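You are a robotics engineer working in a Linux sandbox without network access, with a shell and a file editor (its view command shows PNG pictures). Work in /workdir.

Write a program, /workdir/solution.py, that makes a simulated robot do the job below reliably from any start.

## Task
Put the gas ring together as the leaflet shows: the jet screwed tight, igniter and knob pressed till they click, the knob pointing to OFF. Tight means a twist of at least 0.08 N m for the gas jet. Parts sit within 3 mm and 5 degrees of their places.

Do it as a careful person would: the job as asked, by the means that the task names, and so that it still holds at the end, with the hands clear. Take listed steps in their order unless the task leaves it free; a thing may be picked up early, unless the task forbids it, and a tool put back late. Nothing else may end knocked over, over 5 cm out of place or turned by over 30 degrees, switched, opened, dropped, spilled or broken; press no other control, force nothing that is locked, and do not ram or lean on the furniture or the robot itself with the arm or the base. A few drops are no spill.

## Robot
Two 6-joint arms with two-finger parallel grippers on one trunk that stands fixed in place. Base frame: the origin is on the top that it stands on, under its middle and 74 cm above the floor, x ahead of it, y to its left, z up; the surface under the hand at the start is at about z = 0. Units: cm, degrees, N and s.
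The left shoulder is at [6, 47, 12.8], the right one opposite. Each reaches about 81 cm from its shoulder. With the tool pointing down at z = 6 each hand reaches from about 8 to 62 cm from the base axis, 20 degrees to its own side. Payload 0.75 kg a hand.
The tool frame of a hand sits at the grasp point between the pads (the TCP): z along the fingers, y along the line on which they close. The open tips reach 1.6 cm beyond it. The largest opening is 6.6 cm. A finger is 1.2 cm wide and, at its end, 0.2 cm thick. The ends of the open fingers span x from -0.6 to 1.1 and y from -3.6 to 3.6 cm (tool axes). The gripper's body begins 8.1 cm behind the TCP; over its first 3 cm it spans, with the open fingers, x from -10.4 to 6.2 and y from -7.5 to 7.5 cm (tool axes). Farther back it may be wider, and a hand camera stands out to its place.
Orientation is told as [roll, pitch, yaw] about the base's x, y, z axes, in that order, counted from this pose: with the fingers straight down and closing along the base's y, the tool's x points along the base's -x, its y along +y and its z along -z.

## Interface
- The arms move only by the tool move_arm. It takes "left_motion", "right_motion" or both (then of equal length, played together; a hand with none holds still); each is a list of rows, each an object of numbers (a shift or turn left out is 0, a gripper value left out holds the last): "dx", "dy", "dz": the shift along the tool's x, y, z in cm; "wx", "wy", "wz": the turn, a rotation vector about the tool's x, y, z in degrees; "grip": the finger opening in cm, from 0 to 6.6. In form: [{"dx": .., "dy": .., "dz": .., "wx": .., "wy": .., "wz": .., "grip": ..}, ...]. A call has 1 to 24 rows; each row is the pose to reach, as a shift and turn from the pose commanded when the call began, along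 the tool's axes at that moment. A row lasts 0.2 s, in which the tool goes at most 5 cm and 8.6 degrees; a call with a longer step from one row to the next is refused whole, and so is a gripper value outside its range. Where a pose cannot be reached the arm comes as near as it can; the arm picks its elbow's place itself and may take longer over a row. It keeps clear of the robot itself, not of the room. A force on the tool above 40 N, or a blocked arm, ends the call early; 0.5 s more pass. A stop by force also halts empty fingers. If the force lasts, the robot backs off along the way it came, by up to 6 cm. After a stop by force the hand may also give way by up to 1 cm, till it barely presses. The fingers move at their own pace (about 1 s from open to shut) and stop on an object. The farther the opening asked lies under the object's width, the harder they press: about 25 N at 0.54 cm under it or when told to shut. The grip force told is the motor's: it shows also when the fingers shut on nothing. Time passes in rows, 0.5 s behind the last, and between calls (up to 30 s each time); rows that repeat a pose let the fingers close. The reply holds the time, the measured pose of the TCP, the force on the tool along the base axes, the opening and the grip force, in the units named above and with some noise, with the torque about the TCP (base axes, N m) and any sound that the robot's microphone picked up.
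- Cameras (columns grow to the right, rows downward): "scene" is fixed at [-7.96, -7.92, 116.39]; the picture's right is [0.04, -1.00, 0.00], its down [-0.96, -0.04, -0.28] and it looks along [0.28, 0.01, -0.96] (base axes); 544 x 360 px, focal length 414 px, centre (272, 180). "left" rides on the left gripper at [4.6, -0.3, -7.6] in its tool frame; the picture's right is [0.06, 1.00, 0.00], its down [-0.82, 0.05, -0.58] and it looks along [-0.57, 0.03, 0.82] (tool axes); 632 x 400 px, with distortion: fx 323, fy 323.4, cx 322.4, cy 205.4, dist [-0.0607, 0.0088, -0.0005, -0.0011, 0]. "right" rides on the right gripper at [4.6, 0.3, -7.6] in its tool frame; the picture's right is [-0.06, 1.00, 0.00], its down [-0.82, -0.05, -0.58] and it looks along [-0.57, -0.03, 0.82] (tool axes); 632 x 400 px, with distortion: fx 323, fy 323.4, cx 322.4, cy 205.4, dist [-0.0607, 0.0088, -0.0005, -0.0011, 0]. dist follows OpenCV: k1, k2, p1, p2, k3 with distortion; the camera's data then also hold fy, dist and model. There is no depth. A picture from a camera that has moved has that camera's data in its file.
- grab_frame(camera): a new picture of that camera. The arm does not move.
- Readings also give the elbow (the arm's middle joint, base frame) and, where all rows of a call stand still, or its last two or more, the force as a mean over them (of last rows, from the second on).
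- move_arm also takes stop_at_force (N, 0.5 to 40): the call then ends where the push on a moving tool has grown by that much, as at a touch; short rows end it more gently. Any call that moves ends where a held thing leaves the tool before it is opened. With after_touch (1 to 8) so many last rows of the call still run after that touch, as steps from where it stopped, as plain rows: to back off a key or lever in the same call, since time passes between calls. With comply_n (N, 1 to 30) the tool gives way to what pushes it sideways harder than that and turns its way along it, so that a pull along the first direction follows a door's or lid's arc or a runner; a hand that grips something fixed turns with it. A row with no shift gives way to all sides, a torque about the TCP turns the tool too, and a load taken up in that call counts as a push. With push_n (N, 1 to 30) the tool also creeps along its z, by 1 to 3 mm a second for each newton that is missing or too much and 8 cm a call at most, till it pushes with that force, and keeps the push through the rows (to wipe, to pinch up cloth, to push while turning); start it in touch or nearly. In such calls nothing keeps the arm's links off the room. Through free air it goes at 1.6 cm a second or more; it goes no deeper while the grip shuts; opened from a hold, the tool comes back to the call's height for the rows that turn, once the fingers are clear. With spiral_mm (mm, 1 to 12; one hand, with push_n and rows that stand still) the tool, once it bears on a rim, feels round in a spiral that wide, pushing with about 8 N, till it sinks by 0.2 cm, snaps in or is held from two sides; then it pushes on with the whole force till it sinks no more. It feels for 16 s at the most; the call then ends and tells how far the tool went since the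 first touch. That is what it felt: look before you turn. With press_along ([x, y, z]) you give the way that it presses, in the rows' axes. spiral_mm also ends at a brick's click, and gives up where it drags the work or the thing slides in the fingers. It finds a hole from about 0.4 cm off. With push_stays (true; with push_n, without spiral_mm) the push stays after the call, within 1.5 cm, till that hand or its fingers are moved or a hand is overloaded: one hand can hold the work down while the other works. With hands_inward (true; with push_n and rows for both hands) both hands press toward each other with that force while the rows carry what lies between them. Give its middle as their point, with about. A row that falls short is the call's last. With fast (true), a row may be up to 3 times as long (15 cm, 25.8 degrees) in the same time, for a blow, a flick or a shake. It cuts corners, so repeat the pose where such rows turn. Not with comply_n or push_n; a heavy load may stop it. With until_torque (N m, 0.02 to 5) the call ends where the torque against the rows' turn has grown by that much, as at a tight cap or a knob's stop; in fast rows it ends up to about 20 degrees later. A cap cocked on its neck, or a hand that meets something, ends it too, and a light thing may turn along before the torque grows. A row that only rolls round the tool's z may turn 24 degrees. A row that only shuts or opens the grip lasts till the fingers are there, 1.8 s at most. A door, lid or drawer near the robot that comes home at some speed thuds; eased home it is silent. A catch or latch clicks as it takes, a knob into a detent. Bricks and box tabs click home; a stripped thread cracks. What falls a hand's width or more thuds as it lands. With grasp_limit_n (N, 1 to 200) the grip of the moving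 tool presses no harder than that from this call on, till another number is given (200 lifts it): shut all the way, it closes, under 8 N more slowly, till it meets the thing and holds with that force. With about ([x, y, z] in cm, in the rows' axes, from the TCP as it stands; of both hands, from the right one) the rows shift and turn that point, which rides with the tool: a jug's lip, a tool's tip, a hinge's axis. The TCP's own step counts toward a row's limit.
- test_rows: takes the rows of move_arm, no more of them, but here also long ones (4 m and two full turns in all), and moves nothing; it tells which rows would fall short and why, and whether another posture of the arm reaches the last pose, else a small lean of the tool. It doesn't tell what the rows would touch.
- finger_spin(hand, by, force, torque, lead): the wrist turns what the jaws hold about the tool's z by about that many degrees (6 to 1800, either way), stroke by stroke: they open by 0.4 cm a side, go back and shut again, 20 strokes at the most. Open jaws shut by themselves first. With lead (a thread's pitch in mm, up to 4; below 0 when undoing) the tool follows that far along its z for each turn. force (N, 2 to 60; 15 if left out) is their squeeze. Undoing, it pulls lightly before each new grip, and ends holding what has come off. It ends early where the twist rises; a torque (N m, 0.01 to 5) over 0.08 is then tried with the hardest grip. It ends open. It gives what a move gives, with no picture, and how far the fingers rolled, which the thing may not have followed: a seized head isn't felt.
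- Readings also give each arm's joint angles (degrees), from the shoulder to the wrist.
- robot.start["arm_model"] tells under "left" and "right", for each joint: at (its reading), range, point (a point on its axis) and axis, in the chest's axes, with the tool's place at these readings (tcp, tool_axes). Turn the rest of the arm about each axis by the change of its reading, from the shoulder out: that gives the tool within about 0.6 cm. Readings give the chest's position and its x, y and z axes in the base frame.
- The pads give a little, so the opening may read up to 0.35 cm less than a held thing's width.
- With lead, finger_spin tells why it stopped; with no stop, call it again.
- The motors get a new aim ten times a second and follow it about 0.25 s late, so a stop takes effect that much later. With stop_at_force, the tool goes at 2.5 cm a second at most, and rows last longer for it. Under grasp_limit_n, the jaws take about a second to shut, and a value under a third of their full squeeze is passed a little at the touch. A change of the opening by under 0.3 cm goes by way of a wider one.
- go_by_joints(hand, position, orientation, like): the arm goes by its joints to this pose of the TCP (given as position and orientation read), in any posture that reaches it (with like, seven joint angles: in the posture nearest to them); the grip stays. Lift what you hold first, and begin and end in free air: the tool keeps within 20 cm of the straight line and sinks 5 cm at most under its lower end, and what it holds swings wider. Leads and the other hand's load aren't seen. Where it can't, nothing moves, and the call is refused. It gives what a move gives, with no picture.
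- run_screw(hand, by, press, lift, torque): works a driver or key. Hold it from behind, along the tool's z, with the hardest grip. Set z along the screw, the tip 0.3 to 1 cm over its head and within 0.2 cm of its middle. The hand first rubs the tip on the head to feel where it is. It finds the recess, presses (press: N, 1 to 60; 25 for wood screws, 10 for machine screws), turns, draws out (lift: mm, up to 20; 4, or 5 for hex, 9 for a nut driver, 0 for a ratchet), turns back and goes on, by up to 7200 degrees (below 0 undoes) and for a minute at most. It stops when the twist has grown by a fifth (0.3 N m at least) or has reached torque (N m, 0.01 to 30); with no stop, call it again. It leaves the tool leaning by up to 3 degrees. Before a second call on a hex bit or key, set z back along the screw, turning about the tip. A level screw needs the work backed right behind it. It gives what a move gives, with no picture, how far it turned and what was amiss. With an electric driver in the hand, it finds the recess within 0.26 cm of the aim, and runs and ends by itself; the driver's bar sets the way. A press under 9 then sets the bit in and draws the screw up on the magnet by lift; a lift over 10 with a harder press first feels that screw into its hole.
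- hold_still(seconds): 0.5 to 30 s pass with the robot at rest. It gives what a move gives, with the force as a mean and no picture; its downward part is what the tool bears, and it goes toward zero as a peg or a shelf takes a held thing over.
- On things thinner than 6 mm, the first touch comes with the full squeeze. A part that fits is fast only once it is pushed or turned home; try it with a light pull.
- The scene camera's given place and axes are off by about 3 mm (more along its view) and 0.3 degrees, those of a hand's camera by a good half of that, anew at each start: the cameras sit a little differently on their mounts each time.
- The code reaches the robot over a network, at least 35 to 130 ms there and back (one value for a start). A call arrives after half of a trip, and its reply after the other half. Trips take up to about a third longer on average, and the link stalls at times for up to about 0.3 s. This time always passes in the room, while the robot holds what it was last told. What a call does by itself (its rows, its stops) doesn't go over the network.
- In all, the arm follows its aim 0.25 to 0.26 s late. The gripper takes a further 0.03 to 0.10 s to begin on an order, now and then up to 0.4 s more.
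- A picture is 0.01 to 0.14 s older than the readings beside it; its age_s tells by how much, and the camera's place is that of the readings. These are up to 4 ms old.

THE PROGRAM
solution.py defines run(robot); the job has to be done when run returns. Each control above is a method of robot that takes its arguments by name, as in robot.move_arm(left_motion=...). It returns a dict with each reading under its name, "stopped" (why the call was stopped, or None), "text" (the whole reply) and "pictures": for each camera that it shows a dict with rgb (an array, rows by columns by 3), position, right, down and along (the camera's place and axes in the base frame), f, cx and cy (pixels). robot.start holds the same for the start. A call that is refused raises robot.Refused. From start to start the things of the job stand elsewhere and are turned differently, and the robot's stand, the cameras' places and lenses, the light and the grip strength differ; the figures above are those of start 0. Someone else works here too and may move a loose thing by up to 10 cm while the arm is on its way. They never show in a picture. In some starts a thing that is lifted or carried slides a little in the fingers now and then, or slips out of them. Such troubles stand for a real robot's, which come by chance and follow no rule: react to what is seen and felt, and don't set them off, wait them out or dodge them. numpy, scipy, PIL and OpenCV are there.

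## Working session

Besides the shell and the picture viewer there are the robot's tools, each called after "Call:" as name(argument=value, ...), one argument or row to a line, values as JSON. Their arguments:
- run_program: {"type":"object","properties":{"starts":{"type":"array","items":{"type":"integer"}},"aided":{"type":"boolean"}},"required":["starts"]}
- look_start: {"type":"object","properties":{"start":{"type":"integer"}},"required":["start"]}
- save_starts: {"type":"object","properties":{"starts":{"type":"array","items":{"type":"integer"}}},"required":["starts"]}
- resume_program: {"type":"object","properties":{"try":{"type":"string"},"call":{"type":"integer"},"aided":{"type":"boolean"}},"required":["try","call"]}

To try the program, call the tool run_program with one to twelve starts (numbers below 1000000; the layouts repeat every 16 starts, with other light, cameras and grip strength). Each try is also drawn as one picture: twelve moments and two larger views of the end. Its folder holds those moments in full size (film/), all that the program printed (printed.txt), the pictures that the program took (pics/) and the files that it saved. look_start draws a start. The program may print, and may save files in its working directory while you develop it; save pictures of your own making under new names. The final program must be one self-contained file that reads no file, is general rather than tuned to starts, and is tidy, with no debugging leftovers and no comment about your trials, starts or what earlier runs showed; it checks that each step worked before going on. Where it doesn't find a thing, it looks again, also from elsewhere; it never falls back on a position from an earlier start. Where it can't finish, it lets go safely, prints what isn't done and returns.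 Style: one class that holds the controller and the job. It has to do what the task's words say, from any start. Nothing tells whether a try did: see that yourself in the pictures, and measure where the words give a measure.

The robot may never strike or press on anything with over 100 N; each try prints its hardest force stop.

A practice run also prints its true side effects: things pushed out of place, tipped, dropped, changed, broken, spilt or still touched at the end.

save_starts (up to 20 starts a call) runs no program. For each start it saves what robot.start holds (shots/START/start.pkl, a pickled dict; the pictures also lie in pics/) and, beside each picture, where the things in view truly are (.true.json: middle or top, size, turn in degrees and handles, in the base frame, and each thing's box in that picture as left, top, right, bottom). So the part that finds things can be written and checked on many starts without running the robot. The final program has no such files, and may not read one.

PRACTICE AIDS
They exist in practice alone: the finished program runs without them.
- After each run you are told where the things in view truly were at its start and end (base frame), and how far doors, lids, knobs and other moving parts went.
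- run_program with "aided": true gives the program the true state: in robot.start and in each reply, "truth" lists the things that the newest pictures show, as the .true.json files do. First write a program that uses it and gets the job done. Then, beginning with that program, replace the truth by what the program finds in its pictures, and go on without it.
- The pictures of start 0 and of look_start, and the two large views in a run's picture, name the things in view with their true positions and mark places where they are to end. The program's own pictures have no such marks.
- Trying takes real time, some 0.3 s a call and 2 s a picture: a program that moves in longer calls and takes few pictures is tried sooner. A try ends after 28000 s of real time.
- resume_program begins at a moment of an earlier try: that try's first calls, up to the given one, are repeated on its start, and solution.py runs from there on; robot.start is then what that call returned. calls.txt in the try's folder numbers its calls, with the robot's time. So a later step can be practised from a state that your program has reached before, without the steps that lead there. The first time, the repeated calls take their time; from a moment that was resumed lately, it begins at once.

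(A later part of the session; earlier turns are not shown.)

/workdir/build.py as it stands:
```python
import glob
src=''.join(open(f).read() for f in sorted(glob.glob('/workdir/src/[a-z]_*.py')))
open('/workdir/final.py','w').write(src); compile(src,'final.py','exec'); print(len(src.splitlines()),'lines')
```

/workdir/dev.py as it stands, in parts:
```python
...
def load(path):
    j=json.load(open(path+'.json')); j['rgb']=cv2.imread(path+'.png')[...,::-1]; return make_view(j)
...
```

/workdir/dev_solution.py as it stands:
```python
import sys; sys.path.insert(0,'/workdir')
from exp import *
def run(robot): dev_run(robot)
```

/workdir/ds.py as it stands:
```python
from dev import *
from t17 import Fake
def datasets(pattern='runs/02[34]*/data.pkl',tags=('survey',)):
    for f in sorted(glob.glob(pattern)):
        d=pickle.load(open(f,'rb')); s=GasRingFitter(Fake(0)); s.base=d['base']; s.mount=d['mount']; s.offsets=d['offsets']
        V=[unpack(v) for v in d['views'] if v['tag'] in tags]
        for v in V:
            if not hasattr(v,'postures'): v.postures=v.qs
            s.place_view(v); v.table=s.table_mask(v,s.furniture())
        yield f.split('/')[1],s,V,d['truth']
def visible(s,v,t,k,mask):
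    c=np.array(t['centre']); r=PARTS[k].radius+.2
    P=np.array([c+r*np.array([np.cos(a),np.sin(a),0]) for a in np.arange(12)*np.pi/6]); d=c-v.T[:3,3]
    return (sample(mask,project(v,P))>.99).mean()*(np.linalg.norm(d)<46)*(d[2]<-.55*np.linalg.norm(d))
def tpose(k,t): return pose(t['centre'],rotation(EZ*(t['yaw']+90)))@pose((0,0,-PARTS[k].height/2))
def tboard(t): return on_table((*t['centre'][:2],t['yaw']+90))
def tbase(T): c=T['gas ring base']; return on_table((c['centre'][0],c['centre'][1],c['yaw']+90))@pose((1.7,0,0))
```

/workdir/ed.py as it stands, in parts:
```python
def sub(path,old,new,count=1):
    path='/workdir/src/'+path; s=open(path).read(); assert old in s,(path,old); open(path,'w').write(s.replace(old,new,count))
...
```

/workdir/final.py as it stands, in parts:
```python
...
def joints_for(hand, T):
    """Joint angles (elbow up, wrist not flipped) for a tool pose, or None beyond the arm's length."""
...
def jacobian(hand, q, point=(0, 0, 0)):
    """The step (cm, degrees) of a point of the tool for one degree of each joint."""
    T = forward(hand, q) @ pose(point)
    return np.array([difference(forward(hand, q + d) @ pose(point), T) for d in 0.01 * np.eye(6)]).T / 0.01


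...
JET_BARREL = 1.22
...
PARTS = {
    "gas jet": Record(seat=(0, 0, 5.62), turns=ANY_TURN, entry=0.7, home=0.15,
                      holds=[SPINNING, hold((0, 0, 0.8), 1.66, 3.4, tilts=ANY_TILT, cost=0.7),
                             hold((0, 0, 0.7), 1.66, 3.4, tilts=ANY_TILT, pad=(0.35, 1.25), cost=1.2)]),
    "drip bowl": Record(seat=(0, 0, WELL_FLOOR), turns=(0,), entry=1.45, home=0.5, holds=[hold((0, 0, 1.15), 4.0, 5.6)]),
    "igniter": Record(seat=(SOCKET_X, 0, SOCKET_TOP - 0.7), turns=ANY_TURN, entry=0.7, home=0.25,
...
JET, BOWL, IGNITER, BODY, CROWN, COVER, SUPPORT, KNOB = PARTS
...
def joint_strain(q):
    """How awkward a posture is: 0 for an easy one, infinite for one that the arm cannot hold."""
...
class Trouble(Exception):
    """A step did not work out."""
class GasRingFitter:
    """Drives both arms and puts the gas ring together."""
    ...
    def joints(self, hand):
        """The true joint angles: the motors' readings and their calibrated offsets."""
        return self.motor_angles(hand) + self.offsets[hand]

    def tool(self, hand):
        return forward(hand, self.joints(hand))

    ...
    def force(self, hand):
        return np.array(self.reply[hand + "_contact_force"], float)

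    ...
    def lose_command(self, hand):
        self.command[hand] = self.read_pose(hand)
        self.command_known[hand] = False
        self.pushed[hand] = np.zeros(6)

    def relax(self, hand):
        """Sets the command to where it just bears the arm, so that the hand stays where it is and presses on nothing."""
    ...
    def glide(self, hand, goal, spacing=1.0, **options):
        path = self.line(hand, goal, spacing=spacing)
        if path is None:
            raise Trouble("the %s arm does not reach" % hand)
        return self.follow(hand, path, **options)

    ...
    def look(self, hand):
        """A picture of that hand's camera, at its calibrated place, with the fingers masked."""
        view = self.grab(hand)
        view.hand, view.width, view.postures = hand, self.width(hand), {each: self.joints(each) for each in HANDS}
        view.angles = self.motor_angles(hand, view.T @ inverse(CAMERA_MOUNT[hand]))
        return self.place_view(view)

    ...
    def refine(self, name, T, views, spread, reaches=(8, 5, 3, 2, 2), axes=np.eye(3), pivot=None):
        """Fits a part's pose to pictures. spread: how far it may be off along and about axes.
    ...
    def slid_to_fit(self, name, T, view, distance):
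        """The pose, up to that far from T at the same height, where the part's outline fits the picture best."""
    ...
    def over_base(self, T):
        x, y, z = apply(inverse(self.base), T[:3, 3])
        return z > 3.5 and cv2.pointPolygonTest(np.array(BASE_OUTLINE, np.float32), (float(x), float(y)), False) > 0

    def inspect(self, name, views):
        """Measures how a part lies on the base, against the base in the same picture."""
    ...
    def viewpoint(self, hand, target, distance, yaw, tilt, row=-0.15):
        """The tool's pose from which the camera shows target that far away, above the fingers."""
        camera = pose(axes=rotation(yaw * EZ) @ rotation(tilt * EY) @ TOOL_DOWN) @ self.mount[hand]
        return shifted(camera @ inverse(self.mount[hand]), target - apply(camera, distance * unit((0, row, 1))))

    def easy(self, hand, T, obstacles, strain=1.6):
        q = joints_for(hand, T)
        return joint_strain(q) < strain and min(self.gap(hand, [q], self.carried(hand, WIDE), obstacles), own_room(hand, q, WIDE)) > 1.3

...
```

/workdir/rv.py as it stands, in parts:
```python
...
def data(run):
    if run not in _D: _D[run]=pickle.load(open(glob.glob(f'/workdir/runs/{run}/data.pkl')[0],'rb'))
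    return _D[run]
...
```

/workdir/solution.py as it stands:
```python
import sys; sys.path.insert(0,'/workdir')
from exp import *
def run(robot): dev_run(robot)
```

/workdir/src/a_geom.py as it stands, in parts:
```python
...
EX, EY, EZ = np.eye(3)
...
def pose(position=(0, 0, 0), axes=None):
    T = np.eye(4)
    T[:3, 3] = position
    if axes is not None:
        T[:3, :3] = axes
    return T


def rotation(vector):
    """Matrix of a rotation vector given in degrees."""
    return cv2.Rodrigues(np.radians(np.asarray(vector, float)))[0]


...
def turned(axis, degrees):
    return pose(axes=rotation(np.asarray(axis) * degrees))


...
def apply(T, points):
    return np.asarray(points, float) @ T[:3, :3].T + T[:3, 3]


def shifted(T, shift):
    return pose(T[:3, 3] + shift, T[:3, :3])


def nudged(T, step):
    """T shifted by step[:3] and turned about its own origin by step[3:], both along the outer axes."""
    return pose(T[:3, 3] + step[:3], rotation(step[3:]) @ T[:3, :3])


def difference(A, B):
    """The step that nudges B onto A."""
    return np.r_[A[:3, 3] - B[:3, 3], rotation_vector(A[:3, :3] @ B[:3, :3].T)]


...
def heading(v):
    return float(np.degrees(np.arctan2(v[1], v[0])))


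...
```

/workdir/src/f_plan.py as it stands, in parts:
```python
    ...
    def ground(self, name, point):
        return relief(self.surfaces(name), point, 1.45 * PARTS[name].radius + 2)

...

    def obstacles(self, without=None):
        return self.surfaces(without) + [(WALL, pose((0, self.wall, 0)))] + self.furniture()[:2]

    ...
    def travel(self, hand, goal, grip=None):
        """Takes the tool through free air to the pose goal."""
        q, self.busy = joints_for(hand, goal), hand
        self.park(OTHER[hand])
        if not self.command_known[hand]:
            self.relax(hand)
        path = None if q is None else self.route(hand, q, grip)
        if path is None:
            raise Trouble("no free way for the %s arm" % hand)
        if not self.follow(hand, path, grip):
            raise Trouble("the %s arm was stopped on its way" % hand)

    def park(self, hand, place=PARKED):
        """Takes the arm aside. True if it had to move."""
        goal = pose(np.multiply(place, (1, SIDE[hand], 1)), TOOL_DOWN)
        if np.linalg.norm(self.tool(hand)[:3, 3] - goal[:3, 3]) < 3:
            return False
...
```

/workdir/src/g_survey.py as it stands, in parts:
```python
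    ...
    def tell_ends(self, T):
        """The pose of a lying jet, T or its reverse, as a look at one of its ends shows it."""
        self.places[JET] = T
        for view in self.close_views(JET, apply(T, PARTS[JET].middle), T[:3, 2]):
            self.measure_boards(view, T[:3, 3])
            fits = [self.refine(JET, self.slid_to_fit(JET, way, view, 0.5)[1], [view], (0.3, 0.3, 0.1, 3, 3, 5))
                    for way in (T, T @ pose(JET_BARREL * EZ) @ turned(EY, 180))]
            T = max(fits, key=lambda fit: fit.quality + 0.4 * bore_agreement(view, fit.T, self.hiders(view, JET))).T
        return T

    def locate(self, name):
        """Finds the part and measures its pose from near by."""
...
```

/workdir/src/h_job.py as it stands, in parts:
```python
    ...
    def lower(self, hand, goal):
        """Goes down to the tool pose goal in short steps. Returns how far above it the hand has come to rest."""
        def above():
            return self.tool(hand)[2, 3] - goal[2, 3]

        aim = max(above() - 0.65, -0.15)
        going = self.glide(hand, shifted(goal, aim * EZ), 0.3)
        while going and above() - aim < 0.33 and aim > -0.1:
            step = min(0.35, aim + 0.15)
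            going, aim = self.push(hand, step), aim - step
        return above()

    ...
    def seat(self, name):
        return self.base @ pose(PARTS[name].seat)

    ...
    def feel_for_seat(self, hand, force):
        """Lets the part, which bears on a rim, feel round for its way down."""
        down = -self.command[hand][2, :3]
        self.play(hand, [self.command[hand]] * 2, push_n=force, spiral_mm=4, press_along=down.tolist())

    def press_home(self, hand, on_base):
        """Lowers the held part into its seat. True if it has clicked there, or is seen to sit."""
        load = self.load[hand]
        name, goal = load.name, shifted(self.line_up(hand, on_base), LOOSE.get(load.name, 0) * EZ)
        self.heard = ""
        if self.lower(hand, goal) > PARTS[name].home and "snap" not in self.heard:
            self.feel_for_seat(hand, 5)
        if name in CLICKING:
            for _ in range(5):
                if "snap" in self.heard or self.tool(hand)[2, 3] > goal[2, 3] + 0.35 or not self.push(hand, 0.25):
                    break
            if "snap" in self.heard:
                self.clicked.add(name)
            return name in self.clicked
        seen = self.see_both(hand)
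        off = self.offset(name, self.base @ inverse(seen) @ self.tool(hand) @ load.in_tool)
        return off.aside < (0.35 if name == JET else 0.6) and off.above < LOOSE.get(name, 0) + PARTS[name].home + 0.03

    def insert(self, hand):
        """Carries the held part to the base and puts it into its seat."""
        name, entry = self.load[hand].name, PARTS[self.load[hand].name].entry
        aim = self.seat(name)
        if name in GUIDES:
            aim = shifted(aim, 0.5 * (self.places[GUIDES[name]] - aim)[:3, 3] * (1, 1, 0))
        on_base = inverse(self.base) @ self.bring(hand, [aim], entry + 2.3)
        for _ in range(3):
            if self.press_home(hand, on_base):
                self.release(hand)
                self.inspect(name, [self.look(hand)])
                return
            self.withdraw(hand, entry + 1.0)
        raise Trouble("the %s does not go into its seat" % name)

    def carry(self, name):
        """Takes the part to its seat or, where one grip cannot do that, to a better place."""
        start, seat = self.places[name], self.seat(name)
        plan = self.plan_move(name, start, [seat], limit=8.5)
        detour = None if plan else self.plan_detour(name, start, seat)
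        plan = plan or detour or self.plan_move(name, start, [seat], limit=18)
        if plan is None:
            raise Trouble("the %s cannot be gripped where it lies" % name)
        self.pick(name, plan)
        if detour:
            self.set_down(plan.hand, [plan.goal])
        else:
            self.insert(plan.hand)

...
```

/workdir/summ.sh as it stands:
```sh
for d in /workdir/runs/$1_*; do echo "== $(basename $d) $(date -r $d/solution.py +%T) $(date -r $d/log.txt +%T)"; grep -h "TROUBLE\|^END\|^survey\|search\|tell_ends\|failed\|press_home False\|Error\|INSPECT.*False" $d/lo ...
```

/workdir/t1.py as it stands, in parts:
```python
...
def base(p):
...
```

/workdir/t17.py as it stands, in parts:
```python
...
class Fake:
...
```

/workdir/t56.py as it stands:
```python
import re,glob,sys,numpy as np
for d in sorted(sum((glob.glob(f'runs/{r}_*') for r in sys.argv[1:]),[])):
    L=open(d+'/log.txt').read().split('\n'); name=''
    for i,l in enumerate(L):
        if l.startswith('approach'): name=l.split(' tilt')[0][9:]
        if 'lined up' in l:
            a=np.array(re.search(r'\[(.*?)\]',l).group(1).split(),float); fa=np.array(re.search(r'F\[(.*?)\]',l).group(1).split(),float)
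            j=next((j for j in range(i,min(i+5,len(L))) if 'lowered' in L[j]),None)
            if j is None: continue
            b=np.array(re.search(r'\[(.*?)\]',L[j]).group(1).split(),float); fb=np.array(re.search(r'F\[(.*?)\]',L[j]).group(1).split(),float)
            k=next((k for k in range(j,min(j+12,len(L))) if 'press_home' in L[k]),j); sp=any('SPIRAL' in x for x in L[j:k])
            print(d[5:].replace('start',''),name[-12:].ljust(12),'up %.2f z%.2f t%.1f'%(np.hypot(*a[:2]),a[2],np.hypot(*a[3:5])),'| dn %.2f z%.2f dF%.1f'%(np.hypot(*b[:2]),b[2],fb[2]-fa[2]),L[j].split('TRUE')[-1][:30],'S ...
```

```bash
cd /workdir && ls runs/033_start0 | head -20; sed -n '430,458p' runs/033_start0/calls.txt | cut -c1-250; cat > t58.py <<'E'
from rv import *
d=data('033_start0')
for v in d['views']:
    if 425<=v['call']<=480: print(v['call'],v['hand'],v['angles'].round(1),v['tool'][:3,3].round(2))
E
python t58.py
```

```text
calls.txt
data.pkl
film
film.png
log.txt
pics
printed.txt
solution.py
state_200.pkl
state_242.pkl
state_273.pkl
state_313.pkl
state_348.pkl
state_383.pkl
state_418.pkl
state_74.pkl
430 647.6 s grab_frame
431 649.1 s move_arm
432 649.9 s move_arm
433 650.8 s move_arm
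434 651.6 s move_arm
435 652.8 s move_arm
436 654.0 s move_arm
437 654.1 s grab_frame
438 660.1 s move_arm
439 663.7 s move_arm
440 663.8 s grab_frame
441 665.1 s move_arm
442 666.1 s move_arm
443 666.9 s move_arm
444 667.7 s move_arm
445 667.9 s grab_frame
446 668.8 s move_arm
447 670.1 s move_arm
448 671.0 s move_arm
449 671.8 s move_arm
450 672.6 s move_arm
451 673.6 s move_arm
452 674.4 s move_arm
453 675.2 s move_arm
454 676.0 s move_arm
455 677.3 s move_arm
456 678.3 s move_arm
457 695.1 s move_arm
458 696.3 s move_arm
426 left [ 27.8 -17.  146.5  22.4  67.8  47.1] [16.5  33.23  6.28]
430 left [ 28.7 -13.4 148.6  23.5  61.6  45.1] [16.53 33.    4.08]
437 left [ 28.  -16.2 147.4  21.5  66.8  46.8] [16.16 33.67  5.58]
440 left [ 81.7  38.7  56.6 -26.2  82.2 -97.2] [22.34 -5.95 11.7 ]
445 left [ 81.4  38.8  60.2 -29.4  77.7 -93.7] [23.51 -6.   10.22]
460 left [ 80.6  37.9  60.  -26.3  79.8 -98.8] [23.24 -5.26 10.71]
464 left [  74.    43.6   47.1   -7.6   88.3 -112.4] [23.76 -5.97 10.29]
473 left [  74.1   44.3   43.6   -8.2   91.9 -114.6] [23.74 -5.87 11.46]
476 left [  73.8   44.4   45.6   -7.3   89.6 -115.6] [23.85 -5.99 10.33]
```

```bash
cd /workdir && for d in runs/032_* runs/033_*; do echo -n "$(basename $d): "; awk '/^approach/{n=1} /^ +SEEN/{if(n){gsub(/\[|\]/,""); printf "(%s %s %s %s) ",$2,$3,$4,$6}; n=0}' $d/log.txt; echo; done; grep -h "reach\|short\|near" runs/03[23]_*/log.txt | cut -c1-220 | head
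```

```text
032_start0: 
032_start19: (0.16 0.07 3.20 t0.5) (-0.35 0.31 3.75 t0.1) (0.31 -0.08 3.78 t0.1) (-0.25 0.18 3.41 t0.2) (-0.19 0.01 3.95 t0.4) (-0.10 -0.04 2.68 t0.1) (0.15 -0.36 2.70 t1.0) (-0.30 -0.47 2.28 t0.5) (-0.02 -0.23 3.65 t0.5) 
032_start33: (0.01 0.15 3.25 t0.6) (-0.12 0.26 3.67 t0.5) (-0.14 -0.14 3.35 t0.3) (-0.23 0.24 4.04 t0.6) (-0.34 0.26 2.84 t0.2) (0.09 -0.02 2.96 t0.1) (-0.32 -0.04 2.64 t0.3) (0.17 0.09 3.48 t0.7) 
032_start7: (0.14 -0.10 2.73 t0.1) (-0.25 -0.07 3.68 t0.2) (-0.08 -0.23 3.06 t0.7) (-0.51 0.29 3.85 t4.1) (-0.18 -0.03 2.80 t0.5) (0.10 -0.08 2.72 t0.3) (0.38 -0.17 2.81 t0.8) (0.19 -0.09 3.51 t0.7) 
033_start0: (0.17 0.01 3.01 t0.9) (-0.44 0.24 3.60 t0.4) (0.25 -0.16 2.98 t0.7) (0.03 -0.22 3.93 t0.4) (-0.16 0.20 2.87 t0.5) (-0.14 0.02 2.79 t0.3) (-0.22 -0.04 2.47 t0.7) (-1.32 0.02 3.51 t0.9) 
033_start10: (0.01 0.08 3.21 t0.2) (-0.32 0.05 3.40 t0.2) (0.03 -0.11 3.29 t1.2) (-0.03 0.00 3.49 t0.7) (0.01 -0.03 2.88 t0.1) (-0.23 -0.09 2.23 t0.9) (-0.02 -0.37 2.45 t0.8) (0.16 0.05 3.48 t1.7) 
033_start12: (-0.08 0.17 3.13 t0.4) (-0.19 0.16 3.69 t0.1) (0.29 0.05 3.11 t0.5) (0.05 -0.15 3.99 t1.7) (-0.00 0.02 2.75 t0.2) (0.23 -0.17 2.91 t0.5) (-0.27 -0.30 2.32 t0.6) (-0.24 -0.25 3.65 t2.2) 
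033_start15: (0.09 0.10 2.92 t0.5) (0.01 -0.01 3.65 t0.7) 
033_start5: (-0.46 -0.19 2.93 t0.5) (-0.31 0.17 3.45 t0.4) (0.20 0.09 3.10 t0.4) (-0.05 0.31 3.23 t3.9) (-0.07 0.00 2.84 t0.5) (-0.01 -0.07 2.94 t0.3) (0.22 -0.47 2.77 t0.5) (0.16 0.00 3.90 t0.4) 
033_start8: (0.03 0.04 3.26 t0.2) (-0.43 0.12 3.65 t0.2) (-0.04 -0.07 3.24 t0.2) (-0.17 0.03 2.85 t0.1) (-0.09 0.27 3.73 t0.3) (-0.18 0.06 2.62 t0.7) (-0.06 -0.13 2.55 t0.1) (-0.10 -0.29 2.55 t0.2) (-0.07 -0.18 3.49 t1.1) 
```

```bash
cd /workdir && cat > e1.py <<'E'
from ed import *
sub('src/h_job.py','''        """Goes down to the tool pose goal in short steps. Returns how far above it the hand has come to rest."""
        def above():
            return self.tool(hand)[2, 3] - goal[2, 3]

        aim = max(above() - 0.65, -0.15)
        going = self.glide(hand, shifted(goal, aim * EZ), 0.3)
        while going and above() - aim < 0.33 and aim > -0.1:
''','''        """Goes down to the tool pose goal in short steps, with a lead for the elbow, which sticks.
        Returns how far above the goal the hand has come to rest."""
        def above():
            return self.tool(hand)[2, 3] - goal[2, 3]

        aim, unloaded = max(above() - 0.65, -0.15), self.force(hand)[2]
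        going = self.glide(hand, nudged(shifted(goal, aim * EZ), 0.25 * jacobian(hand, self.joints(hand))[:, 2]), 0.3)
        while going and above() - aim < (0.3 if self.force(hand)[2] > unloaded + 3 else 0.5) and aim > -0.1:
''')
sub('src/h_job.py','''        if self.lower(hand, goal) > PARTS[name].home and "snap" not in self.heard:
            self.feel_for_seat(hand, 5)
''','''        if self.lower(hand, goal) > PARTS[name].home and "snap" not in self.heard:
            if np.linalg.norm(difference(self.tool(hand) @ load.in_tool, goal @ load.in_tool)[:2]) > 0.55:
                return False
            self.feel_for_seat(hand, 5)
''')
sub('src/h_job.py','''                self.inspect(name, [self.look(hand)])
                return
''','''                self.inspect(name, [self.look(hand)])
                if name == BOWL:
                    self.locate(name)
                return
''')
sub('src/h_job.py','''        start, seat = self.places[name], self.seat(name)
''','''        start, seat = self.grounded(name), self.seat(name)
''')
sub('src/f_plan.py','''    def obstacles(self, without=None):
''','''    def grounded(self, name):
        """The pose of a loose part, freed of the error in height: it touches what it lies on."""
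        T = self.places[name]
        points = apply(T, PARTS[name].skin)
        gap = np.min(points[:, 2] - self.ground(name, apply(T, PARTS[name].middle))(points))
        return T if abs(gap) > 0.6 or self.over_base(T) else shifted(T, -gap * EZ)

    def obstacles(self, without=None):
''')
sub('src/f_plan.py','''            raise Trouble("the %s arm was stopped on its way" % hand)
''','''            raise Trouble("the %s arm was stopped on its way" % hand)
        if np.linalg.norm(difference(self.tool(hand), goal)[:2]) > 0.85:
            self.lose_command(hand)
            self.relax(hand)
            self.glide(hand, goal)
''')
sub('src/g_survey.py','''            fits = [self.refine(JET, self.slid_to_fit(JET, way, view, 0.5)[1], [view], (0.3, 0.3, 0.1, 3, 3, 5))
                    for way in (T, T @ pose(JET_BARREL * EZ) @ turned(EY, 180))]
''','''            middle = T @ pose(JET_BARREL / 2 * EZ)
            level = pose(middle[:3, 3], rotation(heading(T[:2, 2]) * EZ) @ rotation(90 * EY))
            ways = [way @ turned(EY, turn) @ pose(-JET_BARREL / 2 * EZ) for way in (middle, level) for turn in (0, 180)]
            fits = [self.refine(JET, self.slid_to_fit(JET, way, view, 0.5)[1], [view], (0.3, 0.3, 0.1, 3, 3, 5)) for way in ways]
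''')
E
python e1.py && python build.py && grep -n "def nudged" -A6 src/a_geom.py && grep -n "def difference" -A6 src/a_geom.py
cp dev_solution.py solution.py
```

```text
Traceback (most recent call last):
  File "/workdir/e1.py", line 2, in <module>
    sub('src/h_job.py','''        """Goes down to the tool pose goal in short steps. Returns how far above it the hand has come to rest."""
    ~~~^^^^^^^^^^^^^^^^^^^^^^^^^^^^^^^^^^^^^^^^^^^^^^^^^^^^^^^^^^^^^^^^^^^^^^^^^^^^^^^^^^^^^^^^^^^^^^^^^^^^^^^^^^^^^^^^^^^^^^^^^^^^^^^^^^^^
            def above():
            ^^^^^^^^^^^^
    ...<12 lines>...
            while going and above() - aim < (0.3 if self.force(hand)[2] > unloaded + 3 else 0.5) and aim > -0.1:
            ^^^^^^^^^^^^^^^^^^^^^^^^^^^^^^^^^^^^^^^^^^^^^^^^^^^^^^^^^^^^^^^^^^^^^^^^^^^^^^^^^^^^^^^^^^^^^^^^^^^^
    ''')
    ^^^^
  File "/workdir/ed.py", line 2, in sub
    path='/workdir/src/'+path; s=open(path).read(); assert old in s,(path,old); open(path,'w').write(s.replace(old,new,count))
                                 ~~~~^^^^^^
FileNotFoundError: [Errno 2] No such file or directory: '/workdir/src/src/h_job.py'
```

```bash
cd /workdir && sed -i "s#sub('src/#sub('#" e1.py && python e1.py && python build.py && grep -n "def nudged" -A6 src/a_geom.py && grep -n "def difference" -A6 src/a_geom.py
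```

```text
2105 lines
61:def nudged(T, step):
62-    """T shifted by step[:3] and turned about its own origin by step[3:], both along the outer axes."""
63-    return pose(T[:3, 3] + step[:3], rotation(step[3:]) @ T[:3, :3])
64-
65-
66-def difference(A, B):
67-    """The step that nudges B onto A."""
66:def difference(A, B):
67-    """The step that nudges B onto A."""
68-    return np.r_[A[:3, 3] - B[:3, 3], rotation_vector(A[:3, :3] @ B[:3, :3].T)]
69-
70-
71-def swing(a, b):
72-    """Smallest rotation that takes the direction a to b."""
```

Call:
run_program(
  starts=[15,18,6,25,11,29,14],
  aided=true,
)

```text
start 15: the program ran to its end; ended at 670 s after 477 calls; force stops 0; side effects: none; picture: runs/034_start15/film.png
truly, at the start (base frame, cm): gas ring base middle [33.8, 8.3, 3.8], turned -91.0 degrees; drip bowl middle [51.5, -28.3, 1.9], turned -38.0 degrees; burner body middle [17.8, -17.0, 1.7], turned -7.0 degrees; flame crown middle [29.8, -10.8, 1.7], turned 118.0 degrees; burner cover middle [24.6, -36.2, 1.7], turned -127.0 degrees; pan support middle [38.5, 36.2, 3.4], turned -99.0 degrees; gas jet middle [21.5, 28.6, 1.9], turned 129.0 degrees; igniter middle [22.9, 54.4, 0.5], turned 171.0 degrees; control knob middle [15.7, 27.2, 1.2], turned 167.0 degrees; blue board middle [36.6, -22.2, 0.5], turned -81.0 degrees; blue board middle [34.2, 37.9, 1.0], turned -99.0 degrees; leaflet middle [61.2, 9.7, 13.3], turned -88.0 degrees
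truly, at the end (base frame, cm): gas ring base middle [33.8, 8.3, 3.8], turned -91.0 degrees; drip bowl middle [35.5, 8.4, 5.5], turned -90.0 degrees; burner body middle [35.5, 8.3, 6.3], turned 156.0 degrees; flame crown middle [35.5, 8.3, 8.1], turned 149.0 degrees; burner cover middle [35.5, 8.2, 8.8], turned 67.0 degrees; pan support middle [35.6, 8.2, 8.4], turned -1.0 degrees; igniter middle [31.8, 8.3, 6.4], turned 91.0 degrees; control knob middle [23.0, 8.4, 7.4], turned -90.0 degrees; blue board middle [34.1, 38.0, 1.0], turned -99.0 degrees; blue board middle [36.6, -22.2, 0.5], turned -81.0 degrees; leaflet middle [61.2, 9.7, 13.3], turned -88.0 degrees
The gas ring is put together.

start 18: the program ran to its end; ended at 604 s after 429 calls; force stops 0; side effects: none; picture: runs/034_start18/film.png
truly, at the start (base frame, cm): gas ring base middle [35.0, 4.0, 3.8], turned -90.0 degrees; drip bowl middle [48.7, -36.3, 1.9], turned 149.0 degrees; burner body middle [28.7, -31.5, 2.7], turned -65.0 degrees; flame crown middle [19.1, -21.1, 1.3], turned 148.0 degrees; burner cover middle [22.0, -40.8, 0.7], turned -102.0 degrees; pan support middle [34.4, 39.1, 3.4], turned 126.0 degrees; igniter middle [30.8, 19.3, 1.7], turned -6.0 degrees; control knob middle [17.4, 13.1, 1.2], turned 66.0 degrees; leaflet middle [60.5, 4.0, 13.3], turned -90.0 degrees; blue board middle [37.1, -28.2, 0.5], turned -72.0 degrees; blue board middle [33.9, 34.4, 1.0], turned -106.0 degrees
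truly, at the end (base frame, cm): gas ring base middle [34.9, 4.1, 3.8], turned -90.0 degrees; drip bowl middle [36.7, 4.2, 5.5], turned -90.0 degrees; burner body middle [36.7, 4.1, 6.3], turned -34.0 degrees; flame crown middle [36.8, 4.2, 8.1], turned 57.0 degrees; burner cover middle [36.7, 4.2, 8.8], turned 111.0 degrees; pan support middle [36.7, 4.1, 8.4], turned 90.0 degrees; igniter middle [32.9, 4.1, 6.4], turned 38.0 degrees; control knob middle [24.1, 4.1, 7.4], turned -90.0 degrees; blue board middle [33.9, 34.4, 1.0], turned -106.0 degrees; blue board middle [37.1, -28.2, 0.5], turned -72.0 degrees
The gas ring is put together.

start 6: the program ran to its end; ended at 582 s after 414 calls; force stops 0; side effects: none; picture: runs/034_start6/film.png
truly, at the start (base frame, cm): gas ring base middle [34.3, -6.2, 3.8], turned -88.0 degrees; drip bowl middle [47.9, -41.6, 1.9], turned -37.0 degrees; burner body middle [31.7, -29.6, 2.7], turned 101.0 degrees; flame crown middle [20.2, -41.6, 1.5], turned -74.0 degrees; burner cover middle [19.2, -34.1, 1.7], turned -26.0 degrees; pan support middle [39.9, 29.0, 3.4], turned -25.0 degrees; gas jet middle [16.4, 4.3, 0.9], turned 135.0 degrees; igniter middle [33.5, 10.8, 1.7], turned 58.0 degrees; control knob middle [14.5, 27.5, 1.2], turned -27.0 degrees; blue board middle [33.5, 25.6, 1.0], turned -103.0 degrees; leaflet middle [61.3, -5.7, 13.3], turned -88.0 degrees; blue board middle [35.7, -39.8, 0.5], turned -77.0 degrees
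truly, at the end (base frame, cm): gas ring base middle [34.3, -6.2, 3.8], turned -88.0 degrees; drip bowl middle [36.0, -6.1, 5.5], turned -88.0 degrees; flame crown middle [35.9, -6.2, 8.1], turned 47.0 degrees; burner cover middle [35.9, -6.2, 8.8], turned -30.0 degrees; pan support middle [36.0, -6.1, 8.4], turned 2.0 degrees; control knob middle [23.5, -6.5, 7.4], turned -88.0 degrees; blue board middle [35.7, -39.8, 0.5], turned -77.0 degrees; blue board middle [33.5, 25.6, 1.0], turned -103.0 degrees
The gas ring is put together.

start 25: the program ran to its end; ended at 636 s after 450 calls; force stops 0; side effects: none; picture: runs/034_start25/film.png
truly, at the start (base frame, cm): gas ring base middle [35.0, -6.0, 3.8], turned -90.0 degrees; drip bowl middle [45.1, -46.2, 1.9], turned 130.0 degrees; burner body middle [25.4, -26.9, 2.7], turned 12.0 degrees; flame crown middle [9.6, -14.6, 0.7], turned 157.0 degrees; burner cover middle [20.5, -40.8, 0.9], turned 11.0 degrees; pan support middle [43.6, 26.2, 3.4], turned -16.0 degrees; gas jet middle [20.5, 16.8, 1.9], turned 140.0 degrees; igniter middle [22.4, 38.7, 1.7], turned 76.0 degrees; control knob middle [25.6, 34.8, 2.2], turned 53.0 degrees; blue board middle [36.8, 24.6, 1.0], turned -100.0 degrees; blue board middle [37.2, -35.9, 0.5], turned -77.0 degrees; leaflet middle [60.5, -6.0, 13.3], turned -90.0 degrees
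truly, at the end (base frame, cm): gas ring base middle [35.0, -6.0, 3.8], turned -90.0 degrees; drip bowl middle [36.6, -6.0, 5.5], turned -90.0 degrees; flame crown middle [36.6, -6.1, 8.1], turned 139.0 degrees; burner cover middle [36.7, -6.1, 8.8], turned -4.0 degrees; pan support middle [36.7, -6.0, 8.4], turned 0.0 degrees; control knob middle [24.2, -6.0, 7.4], turned -90.0 degrees; blue board middle [37.2, -35.9, 0.5], turned -77.0 degrees; blue board middle [36.8, 24.6, 1.0], turned -100.0 degrees; leaflet middle [60.5, -6.0, 13.3], turned -90.0 degrees
The gas ring is put together.

start 11: the program ran to its end; ended at 617 s after 440 calls; force stops 0; side effects: none; picture: runs/034_start11/film.png
truly, at the start (base frame, cm): gas ring base middle [33.7, -6.4, 3.8], turned -92.0 degrees; drip bowl middle [37.6, -30.0, 1.9], turned 99.0 degrees; burner body middle [30.9, -53.1, 1.7], turned -87.0 degrees; flame crown middle [19.9, -31.5, 1.6], turned 122.0 degrees; burner cover middle [22.5, -52.5, 0.9], turned -81.0 degrees; pan support middle [40.1, 26.2, 3.4], turned -99.0 degrees; control knob middle [25.2, 36.4, 2.2], turned 178.0 degrees; blue board middle [35.8, -35.9, 0.5], turned -83.0 degrees; blue board middle [35.8, 27.9, 1.0], turned -99.0 degrees; leaflet middle [60.5, -6.0, 13.3], turned -90.0 degrees
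truly, at the end (base frame, cm): gas ring base middle [33.7, -6.4, 3.8], turned -92.0 degrees; drip bowl middle [35.4, -6.4, 5.5], turned -92.0 degrees; burner body middle [35.4, -6.4, 6.3], turned -33.0 degrees; flame crown middle [35.4, -6.4, 8.1], turned 74.0 degrees; burner cover middle [35.5, -6.4, 8.8], turned 22.0 degrees; pan support middle [35.5, -6.5, 8.4], turned 178.0 degrees; igniter middle [31.7, -6.3, 6.4], turned -61.0 degrees; control knob middle [22.9, -5.9, 7.4], turned -93.0 degrees; blue board middle [35.8, -35.8, 0.5], turned -83.0 degrees; blue board middle [35.8, 27.9, 1.0], turned -99.0 degrees
The gas ring is put together.

start 29: the program ran to its end; ended at 95 s after 55 calls; force stops 0; side effects: none; picture: runs/034_start29/film.png
truly, at the start (base frame, cm): gas ring base middle [35.0, 9.0, 3.8], turned -90.0 degrees; drip bowl middle [45.2, -24.7, 1.9], turned -160.0 degrees; burner body middle [16.4, -21.5, 1.7], turned -100.0 degrees; flame crown middle [30.9, -32.6, 1.7], turned 114.0 degrees; burner cover middle [20.8, -7.4, 0.7], turned 176.0 degrees; pan support middle [40.9, 40.0, 3.4], turned -105.0 degrees; gas jet middle [15.6, 35.2, 0.9], turned 129.0 degrees; igniter middle [38.5, 26.2, 1.7], turned 139.0 degrees; control knob middle [22.4, 38.7, 2.2], turned -28.0 degrees; blue board middle [36.5, -20.5, 0.5], turned -78.0 degrees; blue board middle [36.8, 42.1, 1.0], turned -105.0 degrees
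truly, at the end (base frame, cm): gas ring base middle [35.0, 9.0, 3.8], turned -90.0 degrees; drip bowl middle [45.2, -24.7, 1.9], turned -160.0 degrees; burner body middle [16.4, -21.5, 1.7], turned -100.0 degrees; flame crown middle [30.9, -32.6, 1.7], turned 114.0 degrees; burner cover middle [20.8, -7.4, 0.7], turned 176.0 degrees; pan support middle [40.9, 40.0, 3.4], turned -105.0 degrees; gas jet middle [15.6, 35.2, 0.9], turned 129.0 degrees; igniter middle [38.5, 26.2, 1.7], turned 139.0 degrees; control knob middle [22.4, 38.7, 2.2], turned -28.0 degrees; blue board middle [36.8, 42.1, 1.0], turned -105.0 degrees; blue board middle [36.5, -20.5, 0.5], turned -78.0 degrees; leaflet middle [60.5, 9.0, 13.3], turned -90.0 degrees
Not fitted: gas jet, drip bowl, igniter, burner body, flame crown, burner cover, pan support, control knob (the right camera does not make out the base).

start 14: the program ran to its end; ended at 606 s after 431 calls; force stops 0; side effects: none; picture: runs/034_start14/film.png
truly, at the start (base frame, cm): gas ring base middle [35.0, -5.8, 3.8], turned -92.0 degrees; drip bowl middle [48.5, -41.4, 1.9], turned 72.0 degrees; burner body middle [30.4, -28.8, 2.7], turned -75.0 degrees; flame crown middle [19.4, -35.7, 1.6], turned -128.0 degrees; burner cover middle [31.9, -47.1, 1.7], turned -63.0 degrees; pan support middle [41.5, 28.0, 2.9], turned -7.0 degrees; gas jet middle [39.9, 12.0, 1.9], turned 36.0 degrees; control knob middle [17.9, 37.7, 1.2], turned 41.0 degrees; blue board middle [35.4, -36.3, 0.5], turned -75.0 degrees; blue board middle [33.8, 24.4, 1.0], turned -106.0 degrees; leaflet middle [61.5, -5.5, 13.3], turned -92.0 degrees
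truly, at the end (base frame, cm): gas ring base middle [35.0, -5.9, 3.8], turned -92.0 degrees; drip bowl middle [36.7, -5.9, 5.5], turned -92.0 degrees; burner body middle [36.7, -5.9, 6.3], turned -65.0 degrees; flame crown middle [36.8, -5.9, 8.1], turned -168.0 degrees; burner cover middle [36.7, -5.9, 8.8], turned -65.0 degrees; pan support middle [36.7, -6.0, 8.4], turned -92.0 degrees; igniter middle [33.0, -5.8, 6.4], turned -75.0 degrees; control knob middle [24.2, -5.5, 7.4], turned -92.0 degrees; blue board middle [35.4, -36.3, 0.5], turned -75.0 degrees; blue board middle [33.8, 24.4, 1.0], turned -106.0 degrees
The gas ring is put together.
```

```bash
cd /workdir; bash summ.sh 034; cat runs/034_start29/log.txt | cut -c1-200; python t56.py 034 | awk '{print}' | cut -c1-130
```

```text
== 034_start11 23:04:34 23:20:17
survey: wall-base 64.5 boards 2 missing []
END t=617 real=941 calls 440 cpu=63 mem=268 8
69:t=115 165:t=287 208:t=334 236:t=369 279:t=414 321:t=454 358:t=494 392:t=548 
288F 288F 288F 223T 4T 1T 14F 14F g27
== 034_start14 23:04:33 23:19:27
survey: wall-base 64.0 boards 2 missing []
!! TROUBLE in try_part #277 the flame crown slipped out of the fingers
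  examine failed flame crown #282 2 [27.30 -24.59 0.78] err[4.06 7.97 -0.33] T15/0
END t=606 real=892 calls 431 cpu=66 mem=270 8
67:t=118 150:t=274 194:t=325 224:t=361 261:t=399 314:t=457 350:t=493 386:t=538 
287F 288F 288F 237T 1T 1T 14F 15F g33
== 034_start15 23:04:11 23:21:39
survey: wall-base 64.3 boards 2 missing []
INSPECT drip bowl #191 q0.37 SEEN [0.23 0.22 -0.07] y1.2 t0.9 TRUE [0.10 0.13 0.12] y1.0 t0 False
!! TROUBLE in try_part #326 the burner cover slipped out of the fingers
  examine failed burner cover #331 2 [32.71 -1.59 6.00] err[0.41 4.81 6.00] T0/0
INSPECT burner cover #370 q0.14 SEEN [-0.11 0.53 0.40] y-30.1 t2.7 TRUE [0.00 -0.07 0.05] y158.0 t0 False
!! TROUBLE in try_part #370 the burner cover does not show where it was put
!! TROUBLE in try_part #395 the pan support slipped out of the fingers
END t=670 real=1046 calls 477 cpu=79 mem=281 8
68:t=126 155:t=265 196:t=316 229:t=368 271:t=418 311:t=464 376:t=558 434:t=621 
288F 288F 288F 222T 10T 10T 15F 15F g29
== 034_start18 23:04:11 23:19:36
survey: wall-base 63.4 boards 2 missing []
!! TROUBLE in try_part #378 the pan support does not show where it was put
END t=604 real=923 calls 429 cpu=62 mem=274 8
66:t=124 150:t=264 195:t=317 232:t=365 281:t=414 312:t=446 346:t=489 383:t=547 
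288F 288F 288F 275T 6T 2T 15F 14F g33
== 034_start25 23:04:11 23:20:37
survey: wall-base 64.0 boards 2 missing []
!! TROUBLE in try_part #330 the burner cover slipped out of the fingers
  examine failed burner cover #335 2 [29.59 -30.01 1.00] err[4.29 8.79 0.00] T0/0
  examine failed burner cover #339 2 [24.87 -39.00 0.99] err[-6.92 5.50 -0.01] T0/0
END t=636 real=984 calls 450 cpu=73 mem=294 8
72:t=122 170:t=291 205:t=331 240:t=376 280:t=418 316:t=452 374:t=523 412:t=577 
288F 288F 288F 269T 1T 1T 15F 15F g33
== 034_start29 23:04:11 23:06:05
!! TROUBLE in get_ready #20 the right camera does not make out the base
!! TROUBLE in get_ready #37 the right camera does not make out the base
!! TROUBLE in get_ready #54 the right camera does not make out the base
END t=95 real=112 calls 55 cpu=8 mem=184 0


== 034_start6 23:04:34 23:19:00
survey: wall-base 64.3 boards 2 missing []
END t=582 real=864 calls 414 cpu=70 mem=294 8
71:t=130 155:t=280 198:t=325 234:t=369 276:t=410 310:t=450 336:t=478 375:t=520 
288F 287F 288F 224T 2T 2T 15F 15F g33
!! TROUBLE in get_ready #20 the right camera does not make out the base
!! TROUBLE in get_ready #37 the right camera does not make out the base
!! TROUBLE in get_ready #54 the right camera does not make out the base
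END t=95 real=112 calls 55 cpu=8 mem=184 0
034_11 gas jet left up 0.03 z0.85 t0.4 | dn 0.13 z0.15 dF2.9  [0.00 -0.04 0.65] y143.0 t3  True
034_11 p bowl right up 0.04 z1.66 t0.3 | dn 0.04 z-0.07 dF8.7  [0.00 -0.04 0.12] y0.0 t0  True
034_11 igniter left up 0.04 z0.94 t0.6 | dn 0.03 z0.40 dF2.3  [-0.11 0.03 0.66] y31.0 t1 SP True
034_11 r body right up 0.01 z1.71 t0.9 | dn 0.10 z0.07 dF2.8  [-0.00 0.06 0.14] y60.0 t0  True
034_11  crown right up 0.03 z0.92 t0.3 | dn 0.07 z0.24 dF1.4  [0.10 0.06 0.16] y168.0 t1  True
034_11  cover right up 0.05 z0.81 t0.6 | dn 0.08 z0.09 dF3.6  [-0.00 0.16 0.05] y117.0 t0  True
034_11 support left up 0.03 z0.54 t1.1 | dn 0.20 z0.49 dF7.8  [0.01 -0.14 0.34] y270.0 t0 SP True
034_11 ol knob left up 0.04 z1.71 t0.6 | dn 0.13 z0.20 dF1.9  [-0.01 0.12 0.25] y-1.0 t3  True
034_14 gas jet left up 0.04 z0.81 t0.4 | dn 0.30 z0.29 dF9.6  [0.21 -0.33 0.65] y128.0 t5 SP True
034_14 p bowl right up 0.00 z1.68 t0.7 | dn 0.06 z-0.03 dF7.0  [-0.00 0.06 0.12] y0.0 t0  True
034_14 gniter right up 0.03 z0.81 t0.8 | dn 0.10 z0.31 dF4.9  [-0.01 0.03 0.06] y18.0 t2  True
034_14 r body right up 0.02 z1.97 t0.5 | dn 0.09 z0.02 dF9.5  [-0.00 0.06 0.04] y27.0 t0  True
034_14  crown right up 0.02 z0.88 t0.6 | dn 0.08 z0.11 dF2.5  [0.00 -0.04 0.06] y-76.0 t1  True
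034_14  cover right up 0.04 z0.99 t0.7 | dn 0.05 z0.20 dF4.6  [-0.00 0.06 0.15] y27.0 t0  True
034_14 support left up 0.03 z0.58 t1.2 | dn 0.02 z0.39 dF7.1  [0.00 -0.04 0.24] y0.0 t1 SP True
034_14 ol knob left up 0.15 z1.59 t0.7 | dn 0.07 z0.18 dF1.7  [-0.01 0.02 0.25] y0.0 t0  True
034_15 gas jet left up 0.04 z1.18 t0.5 | dn 0.08 z0.13 dF1.4  [-0.00 0.03 0.55] y145.0 t1  True
034_15 p bowl right up 0.03 z1.64 t0.9 | dn 0.09 z-0.09 dF10.6  [0.10 0.23 0.12] y2.0 t0  True
034_15 igniter left up 0.04 z0.87 t0.3 | dn 0.12 z-0.02 dF1.6  [-0.01 0.07 0.16] y182.0 t2  True
034_15 r body right up 0.03 z1.73 t0.5 | dn 0.27 z0.82 dF5.9  [0.09 0.33 0.84] y245.0 t3 SP True
034_15 e crown left up 0.13 z0.96 t0.2 | dn 0.05 z-0.01 dF8.9  [0.00 -0.07 0.06] y237.0 t0  True
034_15  cover right up 0.12 z0.95 t1.1 | dn 0.23 z0.44 dF4.7  [0.20 0.13 0.45] y159.0 t1 SP True
034_15 support left up 0.04 z0.77 t2.3 | dn 0.11 z0.04 dF5.8  [0.10 -0.07 0.04] y90.0 t0  True
034_15 ol knob left up 0.02 z1.74 t0.5 | dn 0.07 z0.04 dF10.9  [-0.00 -0.09 0.05] y1.0 t0  True
034_18 gas jet left up 0.04 z0.95 t0.5 | dn 0.06 z-0.01 dF1.2  [0.00 0.00 0.35] y-57.0 t0  True
034_18 p bowl right up 0.04 z1.64 t0.5 | dn 0.06 z-0.08 dF6.7  [0.20 0.00 0.12] y0.0 t0  True
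034_18 igniter left up 0.04 z0.97 t0.3 | dn 0.13 z0.62 dF13.0  [0.19 -0.10 0.66] y129.0 t0 SP True
034_18 r body right up 0.07 z1.86 t0.1 | dn 0.12 z0.04 dF13.3  [0.10 0.10 0.14] y55.0 t3  True
034_18  crown right up 0.04 z0.71 t1.1 | dn 0.11 z0.01 dF5.6  [0.10 0.10 0.06] y146.0 t0  True
034_18  cover right up 0.09 z0.87 t0.6 | dn 0.14 z0.28 dF7.0  [0.20 0.10 0.25] y201.0 t0  True
034_18 support left up 0.04 z0.69 t1.1 | dn 0.02 z0.20 dF8.1  [0.10 0.00 0.14] y180.0 t1 SP True
034_18 ol knob left up 0.02 z1.64 t0.6 | dn 0.03 z1.10 dF6.9  [0.10 0.00 1.15] y0.0 t2 SP True
034_25 gas jet left up 0.04 z0.98 t0.4 | dn 0.22 z0.36 dF7.1  [0.10 -0.30 0.65] y181.0 t1 SP True
034_25 p bowl right up 0.04 z1.86 t0.2 | dn 0.04 z-0.06 dF10.3  [-0.10 0.10 0.12] y0.0 t0  True
034_25 igniter left up 0.02 z0.97 t0.2 | dn 0.06 z0.07 dF9.9  [-0.01 0.00 0.06] y-74.0 t1  True
034_25 r body right up 0.05 z1.84 t0.3 | dn 0.07 z0.01 dF8.4  [-0.10 0.00 0.04] y102.0 t0  True
034_25  crown right up 0.04 z0.99 t0.3 | dn 0.07 z-0.03 dF12.1  [-0.10 -0.10 0.06] y229.0 t0  True
034_25  cover right up 0.03 z0.87 t1.0 | dn 0.04 z0.16 dF6.8  [0.00 -0.10 0.05] y86.0 t0  True
034_25 support left up 0.09 z0.61 t1.9 | dn 0.06 z0.33 dF6.7  [0.00 -0.10 0.24] y90.0 t1 SP True
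034_25 ol knob left up 0.04 z1.74 t0.2 | dn 0.03 z1.08 dF11.6  [-0.00 -0.10 1.15] y0.0 t0 SP True
034_6 as jet right up 0.04 z0.85 t0.8 | dn 0.05 z0.00 dF2.9  [-0.00 -0.06 0.35] y254.0 t0  True
034_6 p bowl right up 0.03 z1.66 t0.5 | dn 0.06 z-0.00 dF7.0  [-0.00 -0.06 0.12] y0.0 t0  True
034_6 igniter left up 0.05 z0.82 t0.9 | dn 0.13 z0.63 dF7.4  [-0.02 -0.13 0.56] y144.0 t1 SP True
034_6 r body right up 0.06 z1.81 t0.4 | dn 0.11 z-0.03 dF14.4  [-0.00 -0.06 0.04] y207.0 t0  True
034_6  crown right up 0.04 z0.92 t0.4 | dn 0.08 z0.01 dF11.8  [-0.00 -0.06 0.06] y136.0 t0  True
034_6  cover right up 0.04 z0.88 t1.1 | dn 0.04 z0.08 dF6.7  [-0.10 -0.06 0.15] y58.0 t1  True
034_6 support left up 0.03 z0.69 t1.0 | dn 0.07 z0.12 dF6.7  [0.00 0.04 0.04] y90.0 t1  True
034_6 ol knob left up 0.03 z1.77 t0.6 | dn 0.06 z0.50 dF3.7  [-0.00 0.08 0.65] y0.0 t0 SP True
```

View /workdir/runs/034_start29/film.png

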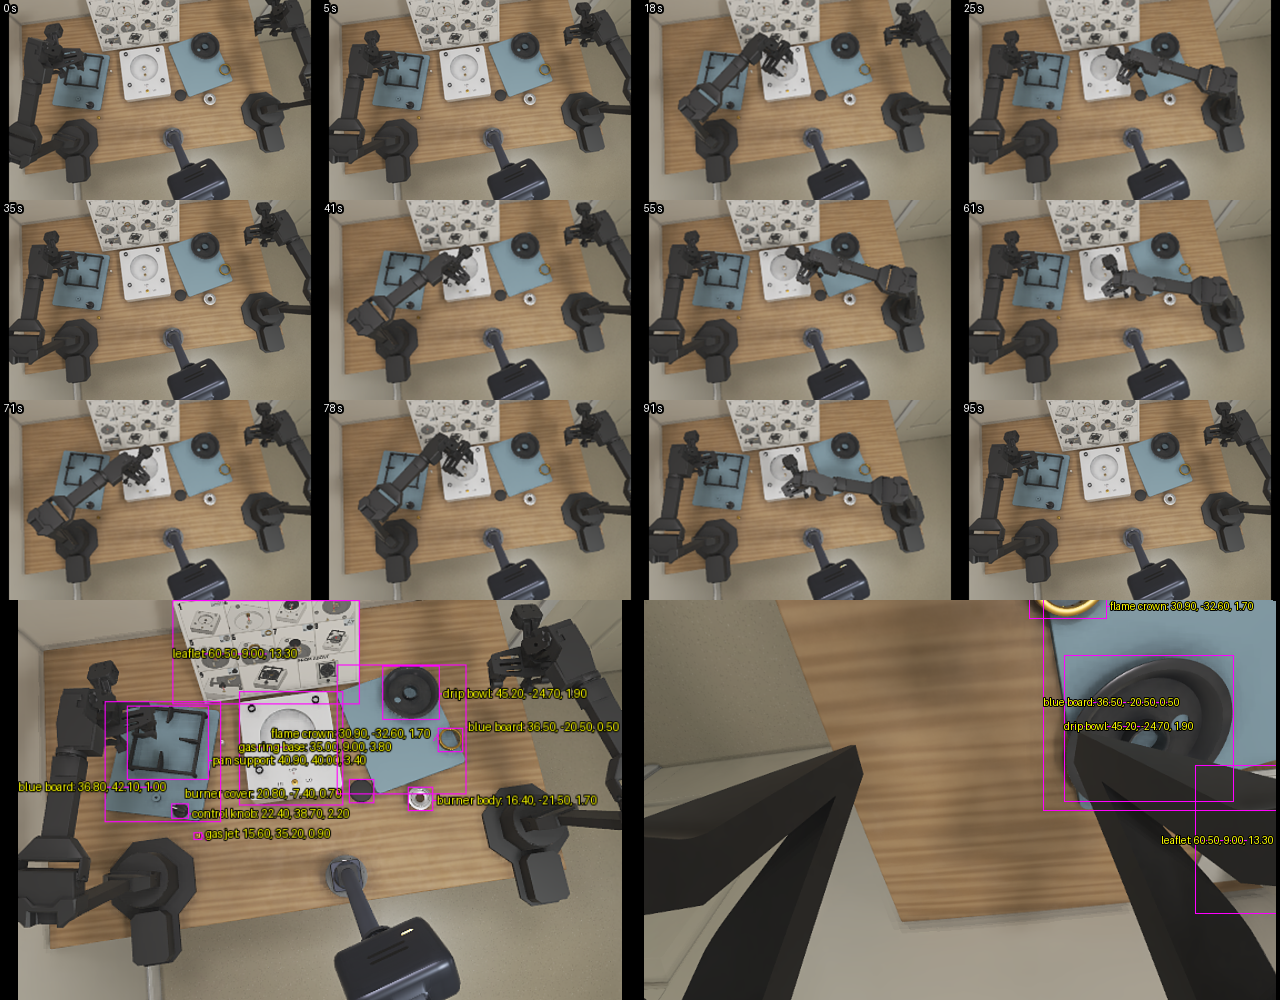

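```bash
cd /workdir && cat > t59.py <<'E'
from rv import *
d=data('034_start29')
print([(v['call'],v['hand']) for v in d['views']])
s=GasRingFitter(Fake(13)); s.base=d['base']; print(s.base[:3,3],heading(s.base[:2,0]))
for hand in HANDS:
  for yaw, tilt, distance in ((0, 10, 26), (-50, 0, 22), (-100, 15, 24), (45, 20, 22), (-25, -10, 27), (-75, 25, 28), (20, 0, 30)):
    print(hand,yaw,tilt,distance,[ ('%.1f'%joint_strain(joints_for(hand,T)), s.easy(hand,T,s.obstacles())) for T in (s.viewpoint(hand, apply(s.base, (-5, aside * SIDE[hand], DECK)), distance, yaw * SIDE[hand], tilt) for aside in range(0, 14, 4))])
E
python t59.py
```

```text
[(7, 'left'), (9, 'left'), (11, 'left'), (13, 'left'), (16, 'right'), (18, 'right'), (20, 'right'), (24, 'left'), (26, 'left'), (28, 'left'), (30, 'left'), (33, 'right'), (35, 'right'), (37, 'right'), (41, 'left'), (43, 'left'), (45, 'left'), (47, 'left'), (50, 'right'), (52, 'right'), (54, 'right')]
[36.71  9.26  0.  ] -0.026551771828550546
left 0 10 26 [('0.0', True), ('0.0', True), ('0.0', True), ('0.0', True)]
left -50 0 22 [('0.0', True), ('0.0', True), ('0.0', True), ('0.0', True)]
left -100 15 24 [('0.0', True), ('0.0', True), ('0.0', True), ('0.0', True)]
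left 45 20 22 [('0.1', True), ('0.1', True), ('0.1', True), ('0.1', True)]
left -25 -10 27 [('0.0', True), ('0.0', True), ('0.0', np.False_), ('0.0', np.False_)]
left -75 25 28 [('inf', False), ('inf', False), ('inf', False), ('0.3', True)]
left 20 0 30 [('0.1', True), ('0.1', True), ('0.1', True), ('0.1', True)]
right 0 10 26 [('inf', False), ('inf', False), ('inf', False), ('0.7', np.False_)]
right -50 0 22 [('inf', False), ('0.5', np.False_), ('0.0', True), ('0.0', True)]
right -100 15 24 [('inf', False), ('inf', False), ('inf', False), ('2.0', False)]
right 45 20 22 [('inf', False), ('inf', False), ('0.8', np.False_), ('0.1', True)]
right -25 -10 27 [('1.0', np.False_), ('0.0', True), ('0.0', True), ('0.0', True)]
right -75 25 28 [('inf', False), ('inf', False), ('inf', False), ('inf', False)]
right 20 0 30 [('inf', False), ('inf', False), ('inf', False), ('inf', False)]
```

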